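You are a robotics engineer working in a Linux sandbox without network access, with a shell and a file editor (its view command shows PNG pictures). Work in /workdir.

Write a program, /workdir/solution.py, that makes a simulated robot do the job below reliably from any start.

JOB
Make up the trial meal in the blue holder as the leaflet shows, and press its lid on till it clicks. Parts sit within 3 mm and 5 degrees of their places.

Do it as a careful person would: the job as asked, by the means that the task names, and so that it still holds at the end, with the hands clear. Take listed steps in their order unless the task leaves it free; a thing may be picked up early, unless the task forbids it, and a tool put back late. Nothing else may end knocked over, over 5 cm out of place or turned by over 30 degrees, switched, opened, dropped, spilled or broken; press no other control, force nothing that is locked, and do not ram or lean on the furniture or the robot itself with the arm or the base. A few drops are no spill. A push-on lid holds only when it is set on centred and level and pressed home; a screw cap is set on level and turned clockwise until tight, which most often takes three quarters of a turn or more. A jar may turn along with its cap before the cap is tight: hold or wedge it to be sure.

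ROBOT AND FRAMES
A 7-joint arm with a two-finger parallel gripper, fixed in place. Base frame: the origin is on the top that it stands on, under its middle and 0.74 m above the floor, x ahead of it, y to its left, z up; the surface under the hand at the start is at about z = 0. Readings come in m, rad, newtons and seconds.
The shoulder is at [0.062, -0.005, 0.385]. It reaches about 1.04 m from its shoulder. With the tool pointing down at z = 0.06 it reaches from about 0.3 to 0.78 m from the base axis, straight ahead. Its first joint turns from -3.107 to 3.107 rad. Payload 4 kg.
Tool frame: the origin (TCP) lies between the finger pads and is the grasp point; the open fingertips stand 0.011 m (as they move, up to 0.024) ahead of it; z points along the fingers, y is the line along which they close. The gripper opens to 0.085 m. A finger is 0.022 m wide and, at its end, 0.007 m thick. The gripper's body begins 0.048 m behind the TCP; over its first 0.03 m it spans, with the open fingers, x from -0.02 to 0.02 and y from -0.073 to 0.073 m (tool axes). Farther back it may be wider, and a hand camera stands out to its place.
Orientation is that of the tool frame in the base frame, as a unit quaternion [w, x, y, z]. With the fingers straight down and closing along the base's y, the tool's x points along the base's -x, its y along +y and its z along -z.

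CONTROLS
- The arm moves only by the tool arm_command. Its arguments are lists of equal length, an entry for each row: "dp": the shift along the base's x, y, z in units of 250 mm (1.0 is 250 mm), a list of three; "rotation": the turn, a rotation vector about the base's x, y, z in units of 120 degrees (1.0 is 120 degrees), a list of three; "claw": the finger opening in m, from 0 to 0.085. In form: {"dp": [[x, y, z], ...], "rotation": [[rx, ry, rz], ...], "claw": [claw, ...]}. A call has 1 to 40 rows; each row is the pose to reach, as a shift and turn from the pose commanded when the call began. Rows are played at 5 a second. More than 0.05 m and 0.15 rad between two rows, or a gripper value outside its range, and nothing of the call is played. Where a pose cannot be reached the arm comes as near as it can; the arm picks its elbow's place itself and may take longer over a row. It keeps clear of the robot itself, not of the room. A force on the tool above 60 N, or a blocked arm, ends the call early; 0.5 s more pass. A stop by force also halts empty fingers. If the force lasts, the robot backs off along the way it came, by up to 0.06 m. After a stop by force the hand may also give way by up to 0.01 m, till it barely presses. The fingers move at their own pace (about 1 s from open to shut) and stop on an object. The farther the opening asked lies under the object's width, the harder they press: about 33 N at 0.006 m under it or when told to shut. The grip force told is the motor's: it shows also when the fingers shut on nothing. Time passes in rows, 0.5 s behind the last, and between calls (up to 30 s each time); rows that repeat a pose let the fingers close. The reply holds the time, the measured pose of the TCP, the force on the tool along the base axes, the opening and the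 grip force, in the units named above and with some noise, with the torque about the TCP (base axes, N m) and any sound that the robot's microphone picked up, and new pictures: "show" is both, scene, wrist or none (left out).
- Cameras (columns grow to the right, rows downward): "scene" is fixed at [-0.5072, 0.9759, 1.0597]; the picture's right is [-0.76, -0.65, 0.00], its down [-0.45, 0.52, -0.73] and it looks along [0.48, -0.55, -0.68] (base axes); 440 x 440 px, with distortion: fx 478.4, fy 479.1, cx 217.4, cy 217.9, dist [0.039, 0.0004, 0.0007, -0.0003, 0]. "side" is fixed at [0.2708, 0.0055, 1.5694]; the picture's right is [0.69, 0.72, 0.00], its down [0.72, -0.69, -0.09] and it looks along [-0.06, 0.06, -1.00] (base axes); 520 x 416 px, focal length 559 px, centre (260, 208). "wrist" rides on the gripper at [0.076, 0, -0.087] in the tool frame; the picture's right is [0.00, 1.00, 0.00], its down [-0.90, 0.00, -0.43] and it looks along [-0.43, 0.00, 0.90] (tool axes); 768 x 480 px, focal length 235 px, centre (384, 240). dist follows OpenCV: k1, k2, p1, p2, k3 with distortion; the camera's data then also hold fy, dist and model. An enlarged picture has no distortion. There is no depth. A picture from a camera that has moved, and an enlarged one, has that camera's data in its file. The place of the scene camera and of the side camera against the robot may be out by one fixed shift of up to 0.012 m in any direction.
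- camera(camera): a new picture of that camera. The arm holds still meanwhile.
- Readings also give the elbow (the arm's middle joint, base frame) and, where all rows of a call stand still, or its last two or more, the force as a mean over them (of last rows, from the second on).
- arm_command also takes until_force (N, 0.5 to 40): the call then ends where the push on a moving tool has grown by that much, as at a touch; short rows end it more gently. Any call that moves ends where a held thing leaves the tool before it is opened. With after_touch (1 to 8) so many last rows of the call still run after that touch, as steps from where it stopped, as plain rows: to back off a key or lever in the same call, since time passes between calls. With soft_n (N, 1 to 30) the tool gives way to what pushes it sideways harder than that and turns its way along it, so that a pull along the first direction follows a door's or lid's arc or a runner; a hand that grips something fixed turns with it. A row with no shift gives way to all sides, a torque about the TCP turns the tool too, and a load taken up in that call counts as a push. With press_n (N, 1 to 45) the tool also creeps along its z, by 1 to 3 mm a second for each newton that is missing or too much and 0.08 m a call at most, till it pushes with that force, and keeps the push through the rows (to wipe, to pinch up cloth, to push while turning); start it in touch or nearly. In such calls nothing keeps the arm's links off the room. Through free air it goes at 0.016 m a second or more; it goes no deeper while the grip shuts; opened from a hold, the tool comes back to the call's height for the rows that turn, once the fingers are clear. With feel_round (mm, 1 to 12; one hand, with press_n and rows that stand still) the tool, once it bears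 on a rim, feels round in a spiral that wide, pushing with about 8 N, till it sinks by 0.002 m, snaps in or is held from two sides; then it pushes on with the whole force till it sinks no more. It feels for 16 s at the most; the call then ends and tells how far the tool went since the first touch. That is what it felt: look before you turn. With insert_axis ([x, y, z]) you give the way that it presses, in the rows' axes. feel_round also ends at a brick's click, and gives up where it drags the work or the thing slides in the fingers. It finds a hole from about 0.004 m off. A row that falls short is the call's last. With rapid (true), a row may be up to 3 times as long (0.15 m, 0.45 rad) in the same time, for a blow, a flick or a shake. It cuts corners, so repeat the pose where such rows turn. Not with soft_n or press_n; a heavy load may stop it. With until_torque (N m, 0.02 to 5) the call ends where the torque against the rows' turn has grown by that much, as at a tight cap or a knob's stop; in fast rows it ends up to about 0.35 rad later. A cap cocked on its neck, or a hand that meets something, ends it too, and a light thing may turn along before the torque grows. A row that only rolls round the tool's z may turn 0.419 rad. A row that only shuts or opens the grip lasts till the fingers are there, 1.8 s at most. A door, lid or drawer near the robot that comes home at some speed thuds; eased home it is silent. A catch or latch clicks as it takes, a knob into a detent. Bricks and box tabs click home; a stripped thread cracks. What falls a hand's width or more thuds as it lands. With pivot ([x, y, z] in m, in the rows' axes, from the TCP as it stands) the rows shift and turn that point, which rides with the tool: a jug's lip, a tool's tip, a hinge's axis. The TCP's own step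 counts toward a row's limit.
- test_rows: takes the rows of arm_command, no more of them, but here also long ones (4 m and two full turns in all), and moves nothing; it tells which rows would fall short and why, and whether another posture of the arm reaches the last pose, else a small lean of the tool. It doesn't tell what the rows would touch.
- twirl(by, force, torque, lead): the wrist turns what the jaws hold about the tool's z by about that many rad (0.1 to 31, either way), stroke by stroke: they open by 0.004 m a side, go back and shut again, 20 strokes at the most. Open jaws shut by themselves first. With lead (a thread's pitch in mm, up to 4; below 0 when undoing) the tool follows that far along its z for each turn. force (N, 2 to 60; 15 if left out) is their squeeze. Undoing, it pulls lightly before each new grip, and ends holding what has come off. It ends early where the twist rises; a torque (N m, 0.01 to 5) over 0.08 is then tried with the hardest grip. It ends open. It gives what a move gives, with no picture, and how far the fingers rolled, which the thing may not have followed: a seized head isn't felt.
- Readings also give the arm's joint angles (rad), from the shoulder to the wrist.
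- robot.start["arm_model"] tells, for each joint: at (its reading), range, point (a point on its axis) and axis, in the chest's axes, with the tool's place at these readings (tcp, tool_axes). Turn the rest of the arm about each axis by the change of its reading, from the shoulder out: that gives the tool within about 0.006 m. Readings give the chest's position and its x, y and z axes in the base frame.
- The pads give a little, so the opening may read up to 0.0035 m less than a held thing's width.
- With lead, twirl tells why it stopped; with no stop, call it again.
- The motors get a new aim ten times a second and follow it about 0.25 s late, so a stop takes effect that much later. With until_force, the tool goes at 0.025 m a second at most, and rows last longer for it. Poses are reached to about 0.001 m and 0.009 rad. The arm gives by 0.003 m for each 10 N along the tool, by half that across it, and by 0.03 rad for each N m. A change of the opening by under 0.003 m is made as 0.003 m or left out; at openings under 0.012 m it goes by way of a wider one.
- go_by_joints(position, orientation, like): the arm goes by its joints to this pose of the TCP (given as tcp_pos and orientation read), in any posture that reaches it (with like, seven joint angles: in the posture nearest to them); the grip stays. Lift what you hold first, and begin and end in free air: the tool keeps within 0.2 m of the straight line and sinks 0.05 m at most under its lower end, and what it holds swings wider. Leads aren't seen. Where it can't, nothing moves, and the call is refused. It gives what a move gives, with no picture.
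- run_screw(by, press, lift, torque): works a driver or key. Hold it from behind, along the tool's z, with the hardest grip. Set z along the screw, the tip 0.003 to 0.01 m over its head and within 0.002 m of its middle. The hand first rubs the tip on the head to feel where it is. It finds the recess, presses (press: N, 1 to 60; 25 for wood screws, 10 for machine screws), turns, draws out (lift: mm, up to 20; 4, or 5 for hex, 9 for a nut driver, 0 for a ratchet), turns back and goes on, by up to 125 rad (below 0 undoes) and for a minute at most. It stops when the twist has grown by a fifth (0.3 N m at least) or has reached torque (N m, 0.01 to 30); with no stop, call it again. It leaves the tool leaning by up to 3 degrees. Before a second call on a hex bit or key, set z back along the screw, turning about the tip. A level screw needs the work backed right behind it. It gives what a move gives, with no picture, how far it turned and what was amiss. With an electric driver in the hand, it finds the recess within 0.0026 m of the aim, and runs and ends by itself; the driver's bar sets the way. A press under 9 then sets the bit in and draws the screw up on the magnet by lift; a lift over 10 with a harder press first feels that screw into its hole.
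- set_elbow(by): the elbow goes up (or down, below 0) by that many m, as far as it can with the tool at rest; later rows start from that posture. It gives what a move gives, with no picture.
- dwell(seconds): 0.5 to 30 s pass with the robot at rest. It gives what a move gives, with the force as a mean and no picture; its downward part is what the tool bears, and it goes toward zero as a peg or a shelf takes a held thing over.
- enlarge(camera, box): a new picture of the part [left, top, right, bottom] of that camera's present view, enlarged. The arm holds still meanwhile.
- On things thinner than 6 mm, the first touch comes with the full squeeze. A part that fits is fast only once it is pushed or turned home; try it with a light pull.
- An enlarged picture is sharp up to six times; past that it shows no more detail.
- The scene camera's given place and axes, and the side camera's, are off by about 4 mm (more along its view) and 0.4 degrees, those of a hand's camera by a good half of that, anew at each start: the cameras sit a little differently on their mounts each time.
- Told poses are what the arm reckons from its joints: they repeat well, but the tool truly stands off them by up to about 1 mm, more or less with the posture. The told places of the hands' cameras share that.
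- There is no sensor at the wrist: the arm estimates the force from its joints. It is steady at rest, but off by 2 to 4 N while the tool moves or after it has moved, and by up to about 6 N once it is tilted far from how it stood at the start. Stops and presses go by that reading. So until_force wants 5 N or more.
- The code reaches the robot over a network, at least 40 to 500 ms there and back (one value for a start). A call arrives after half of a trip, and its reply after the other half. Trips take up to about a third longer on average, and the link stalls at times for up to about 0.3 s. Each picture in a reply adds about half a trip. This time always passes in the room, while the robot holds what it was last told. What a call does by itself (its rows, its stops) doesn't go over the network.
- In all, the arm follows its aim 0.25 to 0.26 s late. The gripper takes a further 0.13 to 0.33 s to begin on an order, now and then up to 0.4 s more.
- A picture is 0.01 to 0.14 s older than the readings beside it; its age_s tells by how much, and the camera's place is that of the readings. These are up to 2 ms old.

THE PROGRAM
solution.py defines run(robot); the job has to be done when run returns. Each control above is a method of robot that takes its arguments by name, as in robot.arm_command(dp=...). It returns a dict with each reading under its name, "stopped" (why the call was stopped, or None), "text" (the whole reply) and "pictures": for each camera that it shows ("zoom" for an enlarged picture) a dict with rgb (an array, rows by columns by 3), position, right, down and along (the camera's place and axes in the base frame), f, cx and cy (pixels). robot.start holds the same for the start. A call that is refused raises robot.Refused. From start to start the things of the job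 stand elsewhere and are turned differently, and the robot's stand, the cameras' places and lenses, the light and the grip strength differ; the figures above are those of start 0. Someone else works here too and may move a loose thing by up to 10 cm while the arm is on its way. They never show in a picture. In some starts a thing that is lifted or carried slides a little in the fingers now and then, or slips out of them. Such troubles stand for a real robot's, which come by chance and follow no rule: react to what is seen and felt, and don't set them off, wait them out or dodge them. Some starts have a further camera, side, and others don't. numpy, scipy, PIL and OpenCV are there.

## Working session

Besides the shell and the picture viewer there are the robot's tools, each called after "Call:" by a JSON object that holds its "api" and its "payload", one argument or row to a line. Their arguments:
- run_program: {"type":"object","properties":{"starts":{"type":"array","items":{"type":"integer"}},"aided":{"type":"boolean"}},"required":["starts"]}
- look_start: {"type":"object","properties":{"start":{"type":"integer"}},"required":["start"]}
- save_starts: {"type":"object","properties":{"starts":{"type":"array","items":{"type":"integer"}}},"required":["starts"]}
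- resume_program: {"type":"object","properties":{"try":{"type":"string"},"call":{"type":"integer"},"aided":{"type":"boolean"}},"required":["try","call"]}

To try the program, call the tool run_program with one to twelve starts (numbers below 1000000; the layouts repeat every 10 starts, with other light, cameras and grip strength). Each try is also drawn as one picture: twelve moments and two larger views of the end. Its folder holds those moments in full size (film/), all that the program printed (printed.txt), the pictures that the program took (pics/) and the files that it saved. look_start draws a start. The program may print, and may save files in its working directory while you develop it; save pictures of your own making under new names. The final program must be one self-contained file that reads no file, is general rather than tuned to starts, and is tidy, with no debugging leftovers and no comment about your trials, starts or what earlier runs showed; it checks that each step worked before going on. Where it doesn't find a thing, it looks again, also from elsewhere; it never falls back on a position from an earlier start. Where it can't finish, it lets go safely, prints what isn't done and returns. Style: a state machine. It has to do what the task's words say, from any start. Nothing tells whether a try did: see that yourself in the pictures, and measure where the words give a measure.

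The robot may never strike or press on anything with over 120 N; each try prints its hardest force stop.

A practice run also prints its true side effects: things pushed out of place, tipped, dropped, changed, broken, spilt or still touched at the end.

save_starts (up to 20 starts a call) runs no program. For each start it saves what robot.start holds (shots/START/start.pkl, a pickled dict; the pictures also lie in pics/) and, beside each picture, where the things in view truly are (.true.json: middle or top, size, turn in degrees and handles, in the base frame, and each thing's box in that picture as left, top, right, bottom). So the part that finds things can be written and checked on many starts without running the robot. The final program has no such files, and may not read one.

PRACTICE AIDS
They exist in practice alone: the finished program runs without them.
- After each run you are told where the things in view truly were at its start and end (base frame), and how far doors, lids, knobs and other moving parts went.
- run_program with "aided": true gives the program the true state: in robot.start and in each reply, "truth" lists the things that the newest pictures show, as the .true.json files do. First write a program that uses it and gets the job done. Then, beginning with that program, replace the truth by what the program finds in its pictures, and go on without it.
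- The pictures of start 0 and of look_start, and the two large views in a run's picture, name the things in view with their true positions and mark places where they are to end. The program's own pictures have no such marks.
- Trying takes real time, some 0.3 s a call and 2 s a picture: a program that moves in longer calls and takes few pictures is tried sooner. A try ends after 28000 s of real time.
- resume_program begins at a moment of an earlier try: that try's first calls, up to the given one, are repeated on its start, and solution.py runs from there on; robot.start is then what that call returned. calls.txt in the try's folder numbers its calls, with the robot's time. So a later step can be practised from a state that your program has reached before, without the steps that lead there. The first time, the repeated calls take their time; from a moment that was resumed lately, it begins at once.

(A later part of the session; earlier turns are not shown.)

Call:
{"api": "run_program", "payload": {
  "starts": [52,53,54,55,56,57,58],
  "aided": true
}}

```text
start 52: the program ran to its end; ended at 1181 s after 600 calls; force stops 0; side effects: none; picture: runs/031_start52/film.png
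truly, at the start (base frame, m): four-part tray middle [0.286, 0.446, 0.019], turned 178.0 degrees; frozen meatball middle [0.232, 0.649, 0.025], turned 173.0 degrees; frozen meatball middle [0.016, 0.365, 0.015], turned 79.0 degrees; frozen meatball middle [0.292, 0.761, 0.015], turned 179.0 degrees; frozen meatball middle [0.385, 0.564, 0.025], turned -144.0 degrees; frozen meatball middle [0.069, 0.685, 0.015], turned -170.0 degrees; frozen meatball middle [0.098, 0.362, 0.015], turned -135.0 degrees; gravy pellet middle [0.391, -0.15, 0.02], turned 131.0 degrees; gravy pellet middle [0.242, -0.145, 0.02], turned 177.0 degrees; gravy pellet middle [0.49, -0.171, 0.01], turned 18.0 degrees; rice portion middle [0.39, -0.252, 0.022], turned -135.0 degrees; rice portion middle [0.182, -0.162, 0.022], turned -23.0 degrees; pea portion middle [0.206, -0.347, 0.011], turned 173.0 degrees; pea portion middle [0.066, -0.181, 0.011], turned 144.0 degrees; pea portion middle [0.25, -0.289, 0.011], turned 35.0 degrees; clear lid middle [0.292, -0.039, 0.013], turned -3.0 degrees
truly, at the end (base frame, m): four-part tray middle [0.241, 0.201, 0.027], turned -90.0 degrees; frozen meatball middle [0.278, 0.249, 0.027], turned 104.0 degrees; frozen meatball middle [0.277, 0.283, 0.027], turned 0.0 degrees; frozen meatball middle [0.278, 0.216, 0.027], turned 123.0 degrees; frozen meatball middle [0.244, 0.217, 0.027], turned -160.0 degrees; frozen meatball middle [0.244, 0.283, 0.027], turned -167.0 degrees; frozen meatball middle [0.244, 0.25, 0.027], turned -161.0 degrees; gravy pellet middle [0.205, 0.217, 0.021], turned 147.0 degrees; gravy pellet middle [0.205, 0.282, 0.021], turned -119.0 degrees; gravy pellet middle [0.204, 0.25, 0.021], turned 45.0 degrees; rice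 portion middle [0.268, 0.17, 0.024], turned -118.0 degrees; rice portion middle [0.213, 0.17, 0.024], turned -61.0 degrees; pea portion middle [0.241, 0.121, 0.023], turned -55.0 degrees; pea portion middle [0.204, 0.119, 0.023], turned -57.0 degrees; pea portion middle [0.277, 0.12, 0.023], turned -166.0 degrees; clear lid middle [0.241, 0.201, 0.052], turned 90.0 degrees
place_food: stopped in row 6: the held thing left the tool; the commanded pose is now the measured one
fetch_food: the fingers did not shut on a gravy pellet
fetch_food: stopped in row 6: the held thing left the tool; the commanded pose is now the measured one
place_food: stopped in row 11: the held thing left the tool; the commanded pose is now the measured one
The meal is made up and its lid is on.

start 53: the program ran to its end; ended at 843 s after 452 calls; force stops 0; side effects: none; picture: runs/031_start53/film.png
truly, at the start (base frame, m): four-part tray middle [0.314, 0.426, 0.019], turned -178.0 degrees; frozen meatball middle [0.362, 0.616, 0.025], turned -109.0 degrees; frozen meatball middle [0.328, 0.565, 0.025], turned 165.0 degrees; frozen meatball middle [0.164, 0.724, 0.015], turned 70.0 degrees; frozen meatball middle [0.383, 0.554, 0.025], turned -142.0 degrees; frozen meatball middle [0.537, 0.52, 0.015], turned 56.0 degrees; frozen meatball middle [0.273, 0.711, 0.015], turned -142.0 degrees; gravy pellet middle [0.164, -0.224, 0.02], turned 167.0 degrees; gravy pellet middle [0.408, -0.165, 0.01], turned -128.0 degrees; gravy pellet middle [0.46, -0.281, 0.01], turned -118.0 degrees; rice portion middle [0.233, -0.158, 0.022], turned -144.0 degrees; rice portion middle [0.052, -0.25, 0.022], turned 5.0 degrees; pea portion middle [0.18, -0.308, 0.016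], turned -177.0 degrees; pea portion middle [0.364, 0.157, 0.011], turned 157.0 degrees; pea portion middle [0.236, 0.238, 0.019], turned 0.0 degrees; clear lid middle [0.305, -0.032, 0.013], turned -1.0 degrees
truly, at the end (base frame, m): four-part tray middle [0.24, 0.2, 0.027], turned -90.0 degrees; frozen meatball middle [0.279, 0.282, 0.027], turned 179.0 degrees; frozen meatball middle [0.277, 0.25, 0.027], turned 112.0 degrees; frozen meatball middle [0.243, 0.215, 0.027], turned -97.0 degrees; frozen meatball middle [0.278, 0.217, 0.027], turned 157.0 degrees; frozen meatball middle [0.243, 0.249, 0.027], turned 24.0 degrees; frozen meatball middle [0.243, 0.281, 0.027], turned -126.0 degrees; gravy pellet middle [0.204, 0.282, 0.021], turned -117.0 degrees; gravy pellet middle [0.203, 0.216, 0.021], turned -99.0 degrees; gravy pellet middle [0.203, 0.249, 0.021], turned -80.0 degrees; rice portion middle [0.213, 0.169, 0.024], turned -85.0 degrees; rice portion middle [0.268, 0.169, 0.024], turned 85.0 degrees; pea portion middle [0.204, 0.118, 0.023], turned -35.0 degrees; pea portion middle [0.277, 0.121, 0.023], turned -139.0 degrees; pea portion middle [0.241, 0.119, 0.023], turned -4.0 degrees; clear lid middle [0.24, 0.2, 0.052], turned 90.0 degrees
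The meal is made up and its lid is on.

start 54: the program ran to its end; ended at 924 s after 418 calls; force stops 0; side effects: none; picture: runs/031_start54/film.png
truly, at the start (base frame, m): four-part tray middle [0.327, 0.353, 0.019], turned -177.0 degrees; frozen meatball middle [0.079, 0.238, 0.015], turned -180.0 degrees; frozen meatball middle [-0.002, 0.465, 0.015], turned 32.0 degrees; frozen meatball middle [0.342, 0.703, 0.015], turned 86.0 degrees; frozen meatball middle [0.455, 0.595, 0.015], turned 158.0 degrees; frozen meatball middle [0.13, 0.362, 0.015], turned 72.0 degrees; frozen meatball middle [0.055, 0.509, 0.015], turned 114.0 degrees; gravy pellet middle [0.21, -0.288, 0.02], turned 18.0 degrees; gravy pellet middle [0.236, -0.379, 0.01], turned -77.0 degrees; gravy pellet middle [0.257, -0.271, 0.02], turned 89.0 degrees; rice portion middle [0.516, -0.226, 0.012], turned -51.0 degrees; rice portion middle [0.195, -0.212, 0.022], turned -124.0 degrees; pea portion middle [0.326, -0.371, 0.011], turned 70.0 degrees; pea portion middle [0.342, -0.264, 0.021], turned -51.0 degrees; pea portion middle [0.387, 0.051, 0.011], turned 107.0 degrees; clear lid middle [0.293, -0.075, 0.013], turned -6.0 degrees
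truly, at the end (base frame, m): four-part tray middle [0.24, 0.15, 0.027], turned -90.0 degrees; frozen meatball middle [0.244, 0.199, 0.027], turned 151.0 degrees; frozen meatball middle [0.277, 0.2, 0.027], turned -61.0 degrees; frozen meatball middle [0.243, 0.232, 0.027], turned -61.0 degrees; frozen meatball middle [0.243, 0.165, 0.027], turned -110.0 degrees; frozen meatball middle [0.277, 0.233, 0.027], turned -16.0 degrees; frozen meatball middle [0.278, 0.165, 0.027], turned 27.0 degrees; gravy pellet middle [0.202, 0.231, 0.021], turned 80.0 degrees; gravy pellet middle [0.203, 0.198, 0.021], turned 12.0 degrees; gravy pellet middle [0.204, 0.166, 0.021], turned 167.0 degrees; rice portion middle [0.267, 0.119, 0.024], turned -35.0 degrees; rice portion middle [0.212, 0.119, 0.024], turned -48.0 degrees; pea portion middle [0.241, 0.07, 0.023], turned -170.0 degrees; pea portion middle [0.276, 0.07, 0.023], turned 91.0 degrees; pea portion middle [0.203, 0.069, 0.023], turned 179.0 degrees; clear lid middle [0.24, 0.15, 0.052], turned 90.0 degrees
fetch_tray: the tray is not where it was
The meal is made up and its lid is on.

start 55: the program ran to its end; ended at 847 s after 430 calls; force stops 0; side effects: none; picture: runs/031_start55/film.png
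truly, at the start (base frame, m): four-part tray middle [0.493, 0.236, 0.019], turned 137.0 degrees; frozen meatball middle [0.761, 0.24, 0.025], turned 92.0 degrees; frozen meatball middle [0.656, 0.497, 0.015], turned 178.0 degrees; frozen meatball middle [0.665, 0.032, 0.015], turned 150.0 degrees; frozen meatball middle [0.738, 0.437, 0.015], turned -96.0 degrees; frozen meatball middle [0.772, 0.148, 0.014], turned 38.0 degrees; frozen meatball middle [0.468, 0.501, 0.015], turned -179.0 degrees; gravy pellet middle [0.114, -0.439, 0.01], turned 74.0 degrees; gravy pellet middle [0.07, -0.247, 0.02], turned -65.0 degrees; gravy pellet middle [0.092, -0.304, 0.02], turned 136.0 degrees; rice portion middle [0.244, -0.448, 0.012], turned 53.0 degrees; rice portion middle [0.112, -0.203, 0.022], turned -42.0 degrees; pea portion middle [0.411, -0.149, 0.011], turned -42.0 degrees; pea portion middle [-0.054, -0.225, 0.011], turned 72.0 degrees; pea portion middle [0.315, -0.399, 0.011], turned 86.0 degrees; clear lid middle [0.264, -0.168, 0.013], turned -46.0 degrees
truly, at the end (base frame, m): four-part tray middle [0.383, 0.043, 0.027], turned -135.0 degrees; frozen meatball middle [0.444, 0.051, 0.027], turned 24.0 degrees; frozen meatball middle [0.397, 0.052, 0.027], turned -76.0 degrees; frozen meatball middle [0.42, 0.027, 0.027], turned 101.0 degrees; frozen meatball middle [0.444, 0.098, 0.027], turned -81.0 degrees; frozen meatball middle [0.42, 0.075, 0.026], turned 38.0 degrees; frozen meatball middle [0.468, 0.073, 0.027], turned 96.0 degrees; gravy pellet middle [0.392, 0.103, 0.021], turned 120.0 degrees; gravy pellet middle [0.415, 0.125, 0.021], turned -19.0 degrees; gravy pellet middle [0.368, 0.079, 0.021], turned 180.0 degrees; rice portion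 middle [0.379, 0.002, 0.024], turned 97.0 degrees; rice portion middle [0.342, 0.041, 0.024], turned -23.0 degrees; pea portion middle [0.352, -0.039, 0.023], turned 34.0 degrees; pea portion middle [0.299, 0.013, 0.023], turned -128.0 degrees; pea portion middle [0.326, -0.013, 0.023], turned -124.0 degrees; clear lid middle [0.383, 0.043, 0.052], turned 45.0 degrees
looking for the rice portion
The meal is made up and its lid is on.

start 56: the program ran to its end; ended at 844 s after 470 calls; force stops 0; side effects: none; picture: runs/031_start56/film.png
truly, at the start (base frame, m): four-part tray middle [0.517, 0.199, 0.019], turned 134.0 degrees; frozen meatball middle [0.742, 0.204, 0.025], turned -42.0 degrees; frozen meatball middle [0.455, 0.395, 0.015], turned 60.0 degrees; frozen meatball middle [0.624, 0.404, 0.025], turned -93.0 degrees; frozen meatball middle [0.626, 0.274, 0.025], turned -157.0 degrees; frozen meatball middle [0.788, 0.401, 0.015], turned -121.0 degrees; frozen meatball middle [0.677, 0.139, 0.015], turned -107.0 degrees; gravy pellet middle [0.229, -0.425, 0.01], turned 157.0 degrees; gravy pellet middle [0.186, -0.35, 0.02], turned -18.0 degrees; gravy pellet middle [0.29, -0.401, 0.01], turned 82.0 degrees; rice portion middle [-0.015, -0.309, 0.012], turned -82.0 degrees; rice portion middle [0.077, -0.159, 0.022], turned -65.0 degrees; pea portion middle [0.044, -0.242, 0.021], turned 39.0 degrees; pea portion middle [0.436, -0.097, 0.011], turned 23.0 degrees; pea portion middle [0.233, -0.302, 0.021], turned 70.0 degrees; clear lid middle [0.287, -0.164, 0.013], turned -39.0 degrees
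truly, at the end (base frame, m): four-part tray middle [0.381, 0.042, 0.027], turned -135.0 degrees; frozen meatball middle [0.395, 0.05, 0.027], turned -43.0 degrees; frozen meatball middle [0.443, 0.049, 0.027], turned -31.0 degrees; frozen meatball middle [0.418, 0.073, 0.027], turned -107.0 degrees; frozen meatball middle [0.42, 0.026, 0.027], turned 133.0 degrees; frozen meatball middle [0.442, 0.098, 0.027], turned -107.0 degrees; frozen meatball middle [0.466, 0.075, 0.027], turned -158.0 degrees; gravy pellet middle [0.39, 0.102, 0.021], turned -175.0 degrees; gravy pellet middle [0.413, 0.125, 0.021], turned 14.0 degrees; gravy pellet middle [0.366, 0.078, 0.021], turned 97.0 degrees; rice portion middle [0.378, 0.0, 0.024], turned -38.0 degrees; rice portion middle [0.34, 0.039, 0.024], turned -20.0 degrees; pea portion middle [0.298, 0.011, 0.023], turned -164.0 degrees; pea portion middle [0.324, -0.016, 0.023], turned 83.0 degrees; pea portion middle [0.35, -0.041, 0.023], turned 174.0 degrees; clear lid middle [0.381, 0.042, 0.052], turned 45.0 degrees
fetch_tray: the tray is not where it was
The meal is made up and its lid is on.

start 57: the program ran to its end; ended at 830 s after 422 calls; force stops 0; side effects: none; picture: runs/031_start57/film.png
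truly, at the start (base frame, m): four-part tray middle [0.506, 0.099, 0.019], turned 131.0 degrees; frozen meatball middle [0.669, 0.188, 0.025], turned -25.0 degrees; frozen meatball middle [0.334, 0.177, 0.015], turned -89.0 degrees; frozen meatball middle [0.656, 0.408, 0.015], turned 153.0 degrees; frozen meatball middle [0.591, 0.198, 0.025], turned -88.0 degrees; frozen meatball middle [0.697, 0.338, 0.015], turned -96.0 degrees; frozen meatball middle [0.728, -0.046, 0.015], turned -5.0 degrees; gravy pellet middle [-0.097, -0.152, 0.01], turned -111.0 degrees; gravy pellet middle [0.172, -0.371, 0.02], turned 22.0 degrees; gravy pellet middle [0.043, -0.253, 0.02], turned -145.0 degrees; rice portion middle [0.253, -0.497, 0.012], turned -90.0 degrees; rice portion middle [0.176, -0.554, 0.012], turned 14.0 degrees; pea portion middle [0.299, -0.388, 0.011], turned -165.0 degrees; pea portion middle [0.195, -0.452, 0.011], turned 112.0 degrees; pea portion middle [-0.085, -0.407, 0.011], turned -160.0 degrees; clear lid middle [0.176, -0.212, 0.013], turned -43.0 degrees
truly, at the end (base frame, m): four-part tray middle [0.311, -0.029, 0.027], turned -135.0 degrees; frozen meatball middle [0.396, 0.002, 0.027], turned -82.0 degrees; frozen meatball middle [0.349, -0.044, 0.027], turned -162.0 degrees; frozen meatball middle [0.325, -0.021, 0.027], turned 2.0 degrees; frozen meatball middle [0.373, -0.021, 0.027], turned -154.0 degrees; frozen meatball middle [0.372, 0.026, 0.027], turned -81.0 degrees; frozen meatball middle [0.348, 0.002, 0.027], turned -54.0 degrees; gravy pellet middle [0.343, 0.054, 0.021], turned -36.0 degrees; gravy pellet middle [0.32, 0.032, 0.021], turned 54.0 degrees; gravy pellet middle [0.296, 0.007, 0.021], turned -90.0 degrees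; rice portion middle [0.309, -0.071, 0.024], turned -74.0 degrees; rice portion middle [0.271, -0.032, 0.024], turned 42.0 degrees; pea portion middle [0.255, -0.085, 0.023], turned -72.0 degrees; pea portion middle [0.23, -0.059, 0.023], turned -132.0 degrees; pea portion middle [0.281, -0.111, 0.023], turned -7.0 degrees; clear lid middle [0.311, -0.029, 0.052], turned 45.0 degrees
fetch_food: a rice portion is not where it was
The meal is made up and its lid is on.

start 58: the program ran to its end; ended at 1106 s after 533 calls; force stops 0; side effects: none; picture: runs/031_start58/film.png
truly, at the start (base frame, m): four-part tray middle [0.28, 0.376, 0.019], turned -179.0 degrees; frozen meatball middle [0.506, 0.662, 0.015], turned -156.0 degrees; frozen meatball middle [0.503, 0.465, 0.015], turned -142.0 degrees; frozen meatball middle [0.411, 0.486, 0.025], turned -13.0 degrees; frozen meatball middle [0.251, 0.509, 0.025], turned 50.0 degrees; frozen meatball middle [0.076, 0.288, 0.015], turned -37.0 degrees; frozen meatball middle [0.193, 0.528, 0.015], turned -118.0 degrees; gravy pellet middle [0.342, -0.349, 0.01], turned 150.0 degrees; gravy pellet middle [0.248, -0.335, 0.01], turned -173.0 degrees; gravy pellet middle [0.249, -0.27, 0.02], turned -14.0 degrees; rice portion middle [0.458, -0.302, 0.012], turned -170.0 degrees; rice portion middle [0.114, -0.345, 0.012], turned -52.0 degrees; pea portion middle [0.275, -0.21, 0.021], turned 53.0 degrees; pea portion middle [0.509, -0.164, 0.011], turned 55.0 degrees; pea portion middle [0.382, 0.126, 0.011], turned -133.0 degrees; clear lid middle [0.29, -0.067, 0.013], turned -4.0 degrees
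truly, at the end (base frame, m): four-part tray middle [0.239, 0.151, 0.027], turned -90.0 degrees; frozen meatball middle [0.243, 0.234, 0.027], turned 86.0 degrees; frozen meatball middle [0.242, 0.166, 0.027], turned -137.0 degrees; frozen meatball middle [0.278, 0.232, 0.027], turned -74.0 degrees; frozen meatball middle [0.277, 0.165, 0.027], turned 10.0 degrees; frozen meatball middle [0.243, 0.199, 0.027], turned -66.0 degrees; frozen meatball middle [0.276, 0.2, 0.027], turned 171.0 degrees; gravy pellet middle [0.203, 0.2, 0.021], turned -137.0 degrees; gravy pellet middle [0.203, 0.167, 0.021], turned -102.0 degrees; gravy pellet middle [0.204, 0.232, 0.021], turned 42.0 degrees; rice portion middle [0.267, 0.119, 0.024], turned -157.0 degrees; rice portion middle [0.212, 0.12, 0.024], turned 38.0 degrees; pea portion middle [0.202, 0.072, 0.023], turned 150.0 degrees; pea portion middle [0.239, 0.07, 0.023], turned 148.0 degrees; pea portion middle [0.276, 0.07, 0.023], turned -103.0 degrees; clear lid middle [0.239, 0.151, 0.052], turned 90.0 degrees
fetch_food: the fingers did not shut on a meatball
The meal is made up and its lid is on.
```

```bash
cd /workdir; ls; ls runs | tail -20; wc -l src/*; cat dev/build.sh; cat dev/final.py
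```

```text
__pycache__
dev
pics
runs
shots
solution.py
src
src_v1
start0
v
021_start48
021_start49
021_start50
021_start51
022_start42
023_start42
024_start42
025_start42
026_start42
027_start42
028_start42
029_start42
030_start42
031_start52
031_start53
031_start54
031_start55
031_start56
031_start57
031_start58
   89 src/1_head.py
  124 src/2_things.py
  216 src/3_vision.py
  281 src/4_find.py
  247 src/5_motion.py
  274 src/6_plan.py
  506 src/7_job.py
 1737 total
#!/bin/bash
# dev build (with hooks, and optionally an experiment file) or final build
cd /workdir
join() { for f in src/[0-9]*.py; do cat $f; [ $f != src/7_job.py ] && echo && echo; done | cat -s | awk 'NF==0{b++; next} {if(b){print ""; if($0 ~ /^(def |class |@|# ---)/ && prev !~ /^# ---/ || prev ~ /^    / && $0 ~ /^[A-Z#]/) print ""}; b=0; print; prev=$0}'; }
if [ "$1" = final ]; then join > solution.py; else
{ join; cat dev/hooks.py; [ -n "$1" ] && cat $1; } > solution.py; fi
python3 -m py_compile solution.py && wc -l solution.py
from lib import *
# true end state of aided runs, in the tray's frame
for d in sys.argv[1:]:
    M=[m for m in metas(d+'/p*_inspect.pkl')]+[m for m in metas(d+'/p*_check_lid.pkl')]; T=M[-1]['truth']; s=int(d.rstrip('/').split('start')[1]); h=holder_of(s)
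    tr=next(t for t in T if 'tray' in t['name']); fr=np.r_[tr['centre'][:2],0,h[3]]; out=[]; worst=0
    for f in RECIPE:
        for k,sl in enumerate(f.slots):
            t=near(T,f.name,put((*sl,0),fr))
            if t is None: out.append(f'{f.name[0]}{k} --'); continue
            e=(local(np.array(t['centre']),fr)[:2]-sl)*1000; worst=max(worst,np.hypot(*e)); out.append(f"{f.name[0]}{k}({e[0]:.1f},{e[1]:.1f})"+(f"t{t['tilt']}" if t['tilt']>1 else '')+('!!' if np.hypot(*e)>2.5 else ''))
    print(s,'tray',(local(fr[:3],h)[:2]*1000).round(1),f'worst {worst:.1f}',' '.join(out))
```

```bash
cd /workdir; python3 dev/final.py runs/031_start5*; cat dev/sh.sh
```

```text
52 tray [-1.  1.] worst 2.1 m0(0.3,-1.0) m1(-0.3,-1.0) m2(0.0,-1.0) m3(0.3,-2.0) m4(0.7,-1.0) m5(1.0,-1.0) g0(1.3,0.0) g1(-0.3,0.0) g2(0.0,-1.0) r0(-0.0,-0.8) r1(0.0,-0.2) p0(2.0,-0.7) p1(1.0,-0.3) p2(0.0,-0.0)
53 tray [0. 0.] worst 2.0 m0(1.3,-1.0) m1(0.7,-1.0) m2(0.0,-1.0) m3(0.3,1.0) m4(-1.3,0.0) m5(-1.0,-1.0) g0(0.3,0.0) g1(-0.3,-1.0) g2(0.0,-1.0) r0(-0.0,0.2) r1(0.0,0.8) p0(2.0,0.3) p1(-1.0,0.7) p2(1.0,1.0)
54 tray [0. 0.] worst 2.4 m0(0.3,-1.0) m1(0.7,-1.0) m2(-0.0,0.0) m3(-0.7,-1.0) m4(0.7,0.0) m5(-1.0,-1.0) g0(1.3,-2.0) g1(-0.3,0.0) g2(1.0,-1.0) r0(-0.0,-0.8) r1(0.0,-0.2) p0(1.0,-0.7) p1(0.0,-0.3) p2(-0.0,1.0)
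55 tray [-1.3  0.4] worst 2.0 m0(0.3,0.2) m1(-0.6,-0.5) m2(0.2,-0.5)t105 m3(1.0,0.9) m4(0.9,-0.5) m5(0.2,-0.5) g0(1.7,0.6) g1(0.9,-0.1) g2(0.2,-0.1) r0(-0.6,-0.4) r1(0.8,-1.0) p0(0.6,-1.9) p1(-0.1,-0.2) p2(-0.1,-0.7)
56 tray [ 0.8 -0.3] worst 1.7 m0(-0.4,-0.5) m1(0.1,0.2) m2(0.9,0.2) m3(-1.1,-1.2) m4(-0.6,0.9) m5(0.2,0.9) g0(1.0,-0.1) g1(0.9,-0.1) g2(0.2,-0.1) r0(0.1,0.3) r1(0.8,0.4) p0(0.6,-0.5) p1(0.6,0.5) p2(1.3,0.7)
57 tray [0.6 0.4] worst 1.5 m0(0.3,0.2) m1(0.1,0.2) m2(0.9,0.2) m3(0.3,0.2) m4(-0.6,-0.5) m5(-0.5,0.2) g0(1.0,-0.1) g1(0.9,-0.1) g2(-0.5,-0.8) r0(-0.6,1.0) r1(0.1,1.1) p0(-1.5,0.2) p1(-0.8,0.5) p2(-0.8,-0.0)
58 tray [-1. -1.] worst 1.7 m0(-0.7,0.0) m1(0.7,-1.0) m2(1.0,0.0) m3(1.3,1.0) m4(1.7,0.0) m5(-0.0,-1.0) g0(1.3,1.0) g1(-0.3,0.0) g2(-0.0,0.0) r0(-0.0,0.2) r1(1.0,0.8) p0(-1.0,-0.7) p1(1.0,0.7) p2(1.0,-0.0)
#!/bin/bash
# short view of a log: last 'inside' entries only
grep -v '  #' $1/log.txt | grep -v "^ *[0-9.]*     " | grep -v "STATE inspect\|STATE place_food\| tray \[\| cpu \| holder \[" | sed -E "s/array\(//; s/\]\)\)/]/; s/frozen //; s/ +/ /g" | awk '/ inside /{s=$1" in "$3; for(i=4;i<NF;i+=2){k=substr($i,1,2); v=$i $(i+1); t=v; gsub(/[a-z][0-9]\[|\].*/,"",t); split(t,a,","); if(!(k in X) || (a[1]-X[k])^2+(a[2]-Y[k])^2>1.5 || v ~ /\?/) s=s" "v; X[k]=a[1]; Y[k]=a[2]}; print s; next} {print}' | cut -c1-170
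```

```bash
cd /workdir; cat src/1_head.py src/2_things.py src/3_vision.py
```

```text
"""Make up the trial meal in the blue holder and press its lid on.

All lengths are in metres.  A pose of the hand is [x, y, z, heading, lean]: the heading points
from the fingers to the hand camera, and a positive lean tips the wrist that way.  A flat thing
has a place [x, y, z, yaw]; the tray's own axes are u (to the right, facing the leaflet) and v
(towards the leaflet).
"""
import itertools
from collections import Counter
from contextlib import suppress
from dataclasses import dataclass, field, replace
from functools import lru_cache

import cv2
import numpy as np
from scipy import ndimage
from scipy.optimize import linear_sum_assignment
from scipy.spatial.transform import Rotation

UP = np.array([0.0, 0.0, 1.0])


# ---------------------------------------------------------------------------------- geometry

def wrap(angle):
    return (angle + np.pi) % (2 * np.pi) - np.pi


def turn(angle):
    return Rotation.from_rotvec(angle * UP).as_matrix()


def put(points, place):
    """Points given in a thing's own axes, in the base frame."""
    return np.asarray(points) @ turn(place[3]).T + place[:3]


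def local(points, place):
    """Points given in the base frame, in a thing's own axes."""
    return (np.asarray(points) - place[:3]) @ turn(place[3])


def raised(poses, by):
    """Poses or places, so much higher."""
    return poses + np.multiply.outer(by, np.eye(np.shape(poses)[-1])[2])


def corners(*layers):
    """Corners of level rectangles, each given as (half length, half width, height)."""
    return np.array([(i * a, j * b, z) for a, b, z in layers
                     for i, j in ((-1, -1), (1, -1), (1, 1), (-1, 1))])


def rings(*layers, count=32):
    """Points on level circles, each given as (radius, height)."""
    angles = np.arange(count) * 2 * np.pi / count
    return np.array([(r * np.cos(a), r * np.sin(a), z) for r, z in layers for a in angles])


def around(centre, half):
    """Corners of a flat box round a point."""
    return corners((half, half, -0.012), (half, half, 0.012)) + centre


def apart(a, b):
    """Distance as seen from above."""
    return np.linalg.norm(np.asarray(a)[..., :2] - np.asarray(b)[..., :2], axis=-1)


class Solid:
    """An obstacle: a box, blown up sideways by a radius and then all round by a skin."""

    def __init__(self, centre, half, axes=np.eye(3), radius=0.0, skin=0.0):
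        self.centre, self.half, self.axes = np.array(centre), half, axes
        self.radius, self.skin = radius, skin
        self.top = centre[2] + np.abs(axes[2]) @ half + skin + radius * (axes[2, 2] < 1)

    @classmethod
    def block(cls, place, u, v, top, margin=0.0):
        """The block that spans the ranges u and v of a thing's axes, up to a height in it."""
        half = (np.ptp(u) / 2, np.ptp(v) / 2, top + margin)
        return cls(put((np.mean(u), np.mean(v), 0), place), half, turn(place[3]), margin)

    def distance(self, points):
        x, y, z = np.moveaxis(np.abs((points - self.centre) @ self.axes) - self.half, -1, 0)
        flat = np.hypot(x.clip(0), y.clip(0)) + np.maximum(x, y).clip(None, 0) - self.radius
        return np.hypot(flat.clip(0), z.clip(0)) + np.maximum(flat, z).clip(None, 0) - self.skin


# ------------------------------------------------------------------------ the things of the job

HOLDER = corners((0.118, 0.074, 0.0), (0.118, 0.074, 0.0207))
HOLDER_FLOOR, HOLDER_TOP = 0.008, 0.023
TRAY = corners((0.101, 0.057, 0.0), (0.107, 0.063, 0.0365), (0.107, 0.063, 0.038))
TRAY_FLOOR, TRAY_RIM, DIVIDER_TOP = 0.004, 0.038, 0.0205
TRAY_INSIDE = (0.099, 0.055)
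DIVIDERS = [((0.001, 0.005), (-0.055, 0.055)), ((0.057, 0.061), (-0.055, 0.055)),
            ((-0.099, 0.001), (-0.017, -0.013))]
LID = corners((0.1105, 0.0665, 0.0), (0.1105, 0.0665, 0.008))
LID_RIM = corners((0.1098, 0.0658, 0.004))      # the middle of the band that its skirt shows as
LID_HANDLE, LID_PLATE, LID_TOP = (0.045, 0.011), 0.009, 0.025
LID_SEAT = 0.031            # height of a closed lid's lower edge over the tray's foot
LEAFLET_WIDTH, LEAFLET_LENGTH, LEAFLET_LEAN = 0.42, 0.30, np.radians(30)
WORK_AREA = (0.64, 0.48)    # how far from the holder, along u and v, parts are looked for
MAT_TOP = 0.01


@dataclass(eq=False)
class Flat:
    """The tray or the lid, as the camera sees it and the fingers take it."""
    name: str
    body: np.ndarray
    signal: str         # the picture signal in which its edges show
    rough: float        # how unevenly they do
    width: float        # of the part that the fingers shut on
    grips: list         # points of that part for the fingertips, each with a heading


FLAT_TRAY = Flat("tray", TRAY, "dark", 0.0005, 0.004,       # taken by a divider
                 [(0.003, 0.003, 0.009, side * np.pi / 2) for side in (1, -1)])
FLAT_LID = Flat("lid", LID_RIM, "line", 0.0008, 0.022,      # taken by its handle
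                [(0.007, 0, 0.0125, 0), (-0.007, 0, 0.0125, np.pi)])


@dataclass(eq=False)
class Food:
    name: str
    signal: str         # the picture signal in which it stands out
    body: np.ndarray    # points on its surface, about the middle of its foot
    squeeze: float      # the opening to ask for: it holds, and leaves no dent
    bites: tuple        # how far under its top the fingertips may take it, the surest first
    bounce: float       # how much a fall speaks against a way to put it down, for each metre
    slots: list         # its places (u, v) in the tray, in an order that leaves the fingers room

    @property
    def radius(self):
        return self.body[:, 0].max()

    @property
    def height(self):
        return self.body[:, 2].max()


SPHERE = rings(*[(0.015 * np.sin(a), 0.015 - 0.015 * np.cos(a))
                 for a in np.linspace(0, np.pi, 13)], count=24)
PELLET = rings((0.015, 0.0), (0.014, 0.0175), (0.0125, 0.019))
DISC = rings((0.0235, 0.0), (0.0235, 0.022), (0.022, 0.024))
LUMP = rings((0.013, 0.0), (0.0155, 0.003), (0.0155, 0.019), (0.013, 0.022))
COLUMNS = (-0.0823, -0.0157, -0.049)
MEATBALL = Food("meatball", "red", SPHERE, 0.0248, (0.020, 0.017, 0.014), 2000,
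                [(u, v) for v in (0.004, 0.038) for u in COLUMNS])
GRAVY = Food("gravy pellet", "red", PELLET, 0.0246, (0.010, 0.0085, 0.007), 900,
             [(u, -0.036) for u in COLUMNS])
RICE = Food("rice portion", "grain", DISC, 0.0426, (0.011, 0.009, 0.007), 900,
            [(0.031, -0.0272), (0.031, 0.0272)])
PEAS = Food("pea portion", "green", LUMP, 0.0287, (0.011, 0.0095, 0.008), 900,
            [(0.080, -0.0363), (0.080, 0.0363), (0.080, 0.0)])
RECIPE = (MEATBALL, GRAVY, RICE, PEAS)      # in the leaflet's order


@dataclass(eq=False)
class Piece:
    """One portion of food where it was last seen."""
    food: Food
    foot: np.ndarray
    score: float = 1.0          # how plainly it showed
    tilt: tuple = (0.0, 0.0)    # rotation vector about the base's x and y
    sure: bool = False          # whether its shape has told which food it is
    failures: int = 0           # how often it could not be taken

    @property
    def middle(self):
        return self.foot + UP * self.food.height / 2

    def may_be(self, food):
        return self.food is food or self.food.signal == food.signal and not self.sure

    def solid(self):
        radius, half = self.food.radius, self.food.height / 2
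        if self.food is MEATBALL:
            return Solid(self.foot, (0, 0, half), skin=radius + 0.0015)
        return Solid(self.middle, (0, 0, half), radius=radius, skin=0.0015)


def walls(place, inside, outside, top, margin):
    (a, b), (c, d) = inside, outside
    spans = [((-c, -a), (-d, d)), ((a, c), (-d, d)), ((-c, c), (-d, -b)), ((-c, c), (b, d))]
    return [Solid.block(place, u, v, top, margin) for u, v in spans]


def holder_solids(place):
    return walls(place, (0.103, 0.059), HOLDER[:, :2].max(0), HOLDER_TOP, 0.002)


def tray_solids(place):
    return (walls(place, TRAY_INSIDE, TRAY[:, :2].max(0), TRAY_RIM, 0.002)
            + [Solid.block(place, u, v, DIVIDER_TOP, 0.002) for u, v in DIVIDERS]
            + [Solid(place[:3], (*TRAY_INSIDE, TRAY_FLOOR + 0.001), turn(place[3]))])


def lid_solids(place):
    return [Solid(place[:3], (*LID[:, :2].max(0), LID_PLATE + 0.001), turn(place[3]), 0.002),
            Solid(place[:3], (*LID_HANDLE, LID_TOP + 0.002), turn(place[3]), 0.003)]


def leaflet_solids(place):
    axes = turn(place[3]) @ Rotation.from_rotvec([-LEAFLET_LEAN, 0, 0]).as_matrix()
    side = LEAFLET_WIDTH / 2
    board = Solid(place[:3] + axes @ [0, 0.003, LEAFLET_LENGTH / 2],
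                  (side, 0.003, LEAFLET_LENGTH / 2 + 0.012), axes, 0.012)
    return [board, Solid.block(place, (-side, side), (0.0, 0.17), 0.006, 0.005)]


# ------------------------------------------------------------------------------------- vision

CAMERA_AT = np.array([0.0757, 0.0, -0.087])
CAMERA_AXES = np.array([[0, 1, 0], [-0.9027, 0, -0.4302], [-0.4302, 0, 0.9027]])
CAMERA_FOCAL, CAMERA_SIZE = 235.2, np.array([768, 480])
FINGERTIPS = np.array([0.0096, 0.0, 0.0237])    # front edge of the shut fingers, in tool axes
FINGER_ROW = 265    # the fingers show only below this row of the hand camera's picture


class Camera:
    """What is known of the hand camera: its error of mounting and its colour cast."""

    def __init__(self, start):
        told = np.array(start["pictures"]["wrist"]["position"])
        self.shift = told - start["tcp_pos"] - rotation_of(start) @ CAMERA_AT
        self.error = np.zeros(6)
        self.white = np.ones(3, np.float32)


class View:
    """A picture of the hand camera, with the means to go between it and the room."""

    def __init__(self, picture, camera):
        self.camera, self.rgb = camera, np.asarray(picture["rgb"], np.uint8)
        self.focal, self.centre = picture["f"], np.array([picture["cx"], picture["cy"]])
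        self.told_axes = Rotation.from_matrix(
            [picture["right"], picture["down"], picture["along"]]).as_matrix()
        self.told_eye = np.array(picture["position"]) - camera.shift
        self.tool_axes = self.told_axes.T @ CAMERA_AXES
        self.tcp = self.told_eye - self.tool_axes @ CAMERA_AT

    @property
    def eye(self):
        return self.told_eye + self.camera.error[:3] @ self.told_axes

    @property
    def axes(self):
        return Rotation.from_rotvec(self.camera.error[3:]).as_matrix() @ self.told_axes

    def pixels(self, points):
        ahead = (points - self.eye) @ self.axes.T
        return self.centre + self.focal * ahead[..., :2] / ahead[..., 2:].clip(1e-3)

    @lru_cache(maxsize=8)
    def signal(self, name):
        """A picture in which one kind of surface is high, whatever the light."""
        white = self.camera.white
        balanced = np.minimum(self.rgb / white, 250 / white.max())
        r, g, b = cv2.split(cv2.GaussianBlur(balanced, (0, 0), 0.8))
        total, most = r + g + b + 30, np.maximum(np.maximum(r, g), b)
        return {
            "red": lambda: ((r - np.maximum(g, b)) - (g - b).clip(0) / 4).clip(0) / total,
            "green": lambda: (g - np.maximum(r, b)).clip(0) / total.clip(250),
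            "blue": lambda: np.minimum(b - g, 2 * (g - r)).clip(0) / total,
            "cream": lambda: 3 * ((np.minimum(r, g) - b) / total).clip(-0.01, 0.03),
            "tint": lambda: (3 * most + 30) / total - 1,
            "light": lambda: np.log(np.minimum(np.minimum(r, g), b) + 20),
            "line": lambda: np.log(total),
            "grain": lambda: grain_of(np.log(total + 30)),
            "colour": lambda: np.log(cv2.merge([r, g, b]) + 20),
            "dark": lambda: 1 - (most + 2 * (b - r - 8).clip(0)).clip(45, 255) / 255,
        }[name]()

    def read(self, name, pixels):
        """A signal at these pixels; NaN outside the picture."""
        at = (pixels - 0.5).clip(-9, 9999).astype(np.float32).reshape(-1, pixels.shape[-2], 2)
        values = cv2.remap(self.signal(name), at, None, cv2.INTER_LINEAR,
                           borderMode=cv2.BORDER_CONSTANT, borderValue=(np.nan,) * 3)
        return values.reshape(pixels.shape[:-1] + values.shape[2:])

    def sample(self, name, points):
        return self.read(name, self.pixels(points))


class Outline:
    """The edge points found in a view near the silhouette of a convex body."""

    def __init__(self, view, body, signal, reach, usable=None):
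        self.view = view
        self.scale = view.focal / ((body.mean(0) - view.eye) @ view.axes[2])
        seen = view.pixels(body)
        hull = cv2.convexHull(seen.astype(np.float32), returnPoints=False)[:, 0]
        lengths = np.linalg.norm(seen[np.roll(hull, -1)] - seen[hull], axis=1)
        stations = (np.arange(120) + 0.5) / 120 * lengths.sum()
        side = np.searchsorted(lengths.cumsum(), stations)
        share = 1 - (lengths.cumsum()[side] - stations) / lengths[side]
        self.first, self.second = hull[side], np.roll(hull, -1)[side]
        points = body[self.first] + share[:, None] * (body[self.second] - body[self.first])
        along, outward = self.directions(seen)

        steps = np.linspace(-reach, reach, 49) * self.scale
        band = np.linspace(-0.5, 0.5, 5) * min(lengths.sum() / 120, 0.005 * self.scale)
        comb = (view.pixels(points)[:, None, None] + band[:, None, None] * along[:, None, None]
                + steps[:, None] * outward[:, None, None])
        profile = np.atleast_3d(view.read(signal, comb).mean(1))
        keep = np.isfinite(profile).all((1, 2)) & (True if usable is None else usable(points))
        millimetre = 0.001 * self.scale / (steps[1] - steps[0])
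        fall = -ndimage.gaussian_filter1d(np.nan_to_num(profile), max(1.0, 0.4 * millimetre),
                                          axis=1, order=1, mode="nearest")
        fall = (np.abs(fall) if signal == "colour" else fall).sum(2)
        if signal == "line":    # clear plastic shows as a band that may be light or dark
            fall = ndimage.gaussian_filter1d(np.sqrt(np.abs(fall)), 2 * millimetre, mode="constant")
        rows, peak = np.arange(len(fall)), fall.argmax(1).clip(1, len(steps) - 2)
        before, at, after = (fall[rows, peak + k] for k in (-1, 0, 1))
        fine = (0.5 * (before - after) / np.minimum(before - 2 * at + after, -1e-9)).clip(-1, 1)
        found = comb[rows, 2, peak] + (fine * (steps[1] - steps[0]))[:, None] * outward
        self.sought = keep.sum()
        keep &= at > 0.2 * np.median(at[keep] if keep.any() else at).clip(1e-5)
        self.found, self.first, self.second = found[keep], self.first[keep], self.second[keep]

    def directions(self, seen):
        along = seen[self.second] - seen[self.first]
        along /= np.linalg.norm(along, axis=1, keepdims=True) + 1e-9
        return along, np.stack([along[:, 1], -along[:, 0]], 1)

    def misfit(self, body):
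        """How far outside the body's silhouette each edge point lies."""
        seen = self.view.pixels(body)
        return ((self.found - seen[self.first]) * self.directions(seen)[1]).sum(1) / self.scale


def fit_body(views, shape, guess, stages, rough=0.0005, prior=None, usable=None):
    """Fit the parameters of shape(parameters) to its silhouettes in the views.

    Each stage seeks the edges anew, in a signal and within a reach.  prior(parameters) may give further
    misfits, in standard deviations.  Returns the parameters and, for the worst view, the share
    of the silhouette that lies on edges.
    """
    values = np.array(guess, float)

    def misfits(trial):
        body = shape(trial)
        return np.concatenate([outline.misfit(body) / rough for outline in outlines]
                              + [prior(trial) if prior else [], (trial - guess) / 0.02])

    for signal, reach in stages:
        outlines = [Outline(view, shape(values), signal, reach, usable) for view in views]
        count = sum(len(outline.found) for outline in outlines)
        if count < 15:
            return values, 0.0
        for tolerance in np.geomspace(max(1.0, reach / rough), 1.0, 6):
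            now = misfits(values)
            slopes = np.array([misfits(values + step) - now
                               for step in np.eye(len(values)) * 1e-5]).T / 1e-5
            weights = np.ones(len(now))
            weights[:count] = 1 / (1 + (now[:count] / (2 * tolerance)) ** 2)
            values = values - np.linalg.lstsq(slopes * weights[:, None], now * weights)[0]
    body = shape(values)
    return values, min((np.abs(outline.misfit(body)) < 2.5 * rough).sum() / max(outline.sought, 15)
                       for outline in outlines)


class Plan:
    """Views laid on one level grid, as a map of a part of the table."""

    def __init__(self, views, place, half, cell, blinds=()):
        u, v = (np.arange(-h, h + cell / 2, cell) for h in half)
        self.points = put(np.stack(np.broadcast_arrays(u, v[:, None], 0.0), -1), place)
        self.views, self.place, self.half, self.cell = views, place, np.array(half), cell
        self.pixels = []
        for view in views:
            pixels = view.pixels(self.points).astype(np.float32)
            for blind in blinds:
                shadow = self.cells(view.eye + (blind - view.eye) * (
                    (view.eye[2] - place[2]) / (view.eye[2] - blind[:, 2:]).clip(0.02)))
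                mask = np.zeros(pixels.shape[:2], np.uint8)
                cv2.fillConvexPoly(mask, cv2.convexHull(shadow.astype(np.int32)), 1)
                pixels[mask > 0] = -9
            self.pixels.append(pixels)

    def cells(self, points):
        return (local(points, self.place)[..., :2] + self.half) / self.cell

    def layers(self, name):
        return np.array([view.read(name, pixels) for view, pixels in zip(self.views, self.pixels)])

    def map(self, name):
        return median(self.layers(name))

    def spots(self, layer, radius):
        """How much a disc at each cell stands over nearly all of its surroundings."""
        size = radius / self.cell
        smooth = ndimage.uniform_filter(np.nan_to_num(layer), max(1, round(size / 3)))
        smooth[np.isnan(layer)] = np.nan

        def round_about(distance, count):
            shifts = rings((distance, 0), count=count)
            return np.sort([cv2.warpAffine(smooth, np.array([[1, 0, x], [0, 1, y]]),
                                           smooth.shape[::-1], flags=cv2.INTER_NEAREST,
                                           borderValue=np.nan) for x, y, _ in shifts], axis=0)

        inside, outside = round_about(0.6 * size, 8), round_about(1.55 * size, 12)
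        return inside[1:].mean(0) * 0.5 + inside[1] * 0.5 - outside[8]


def grain_of(picture):
    """High where a picture is covered with thin dark lines, as rice is from close by."""
    lines = cv2.morphologyEx(picture, cv2.MORPH_BLACKHAT, np.ones((5, 5)))
    lines = cv2.GaussianBlur(lines.clip(0, 0.06), (0, 0), 2).clip(0.006, 0.022)
    for operation, size in ((cv2.MORPH_CLOSE, 15), (cv2.MORPH_OPEN, 21)):
        lines = cv2.morphologyEx(lines, operation,
                                 cv2.getStructuringElement(cv2.MORPH_ELLIPSE, (size, size)))
    return 8 * (lines - 0.006)


def median(layers):
    """Median over the first axis that passes over NaN, and is NaN where all are."""
    ordered, count = np.sort(layers, axis=0), np.isfinite(layers).sum(0, keepdims=True)
    middle = [np.take_along_axis(ordered, k.clip(0), 0)[0] for k in ((count - 1) // 2, count // 2)]
    return (middle[0] + middle[1]) / 2


def rotation_of(reading):
    return Rotation.from_quat(np.roll(reading["orientation"], -1)).as_matrix()
```

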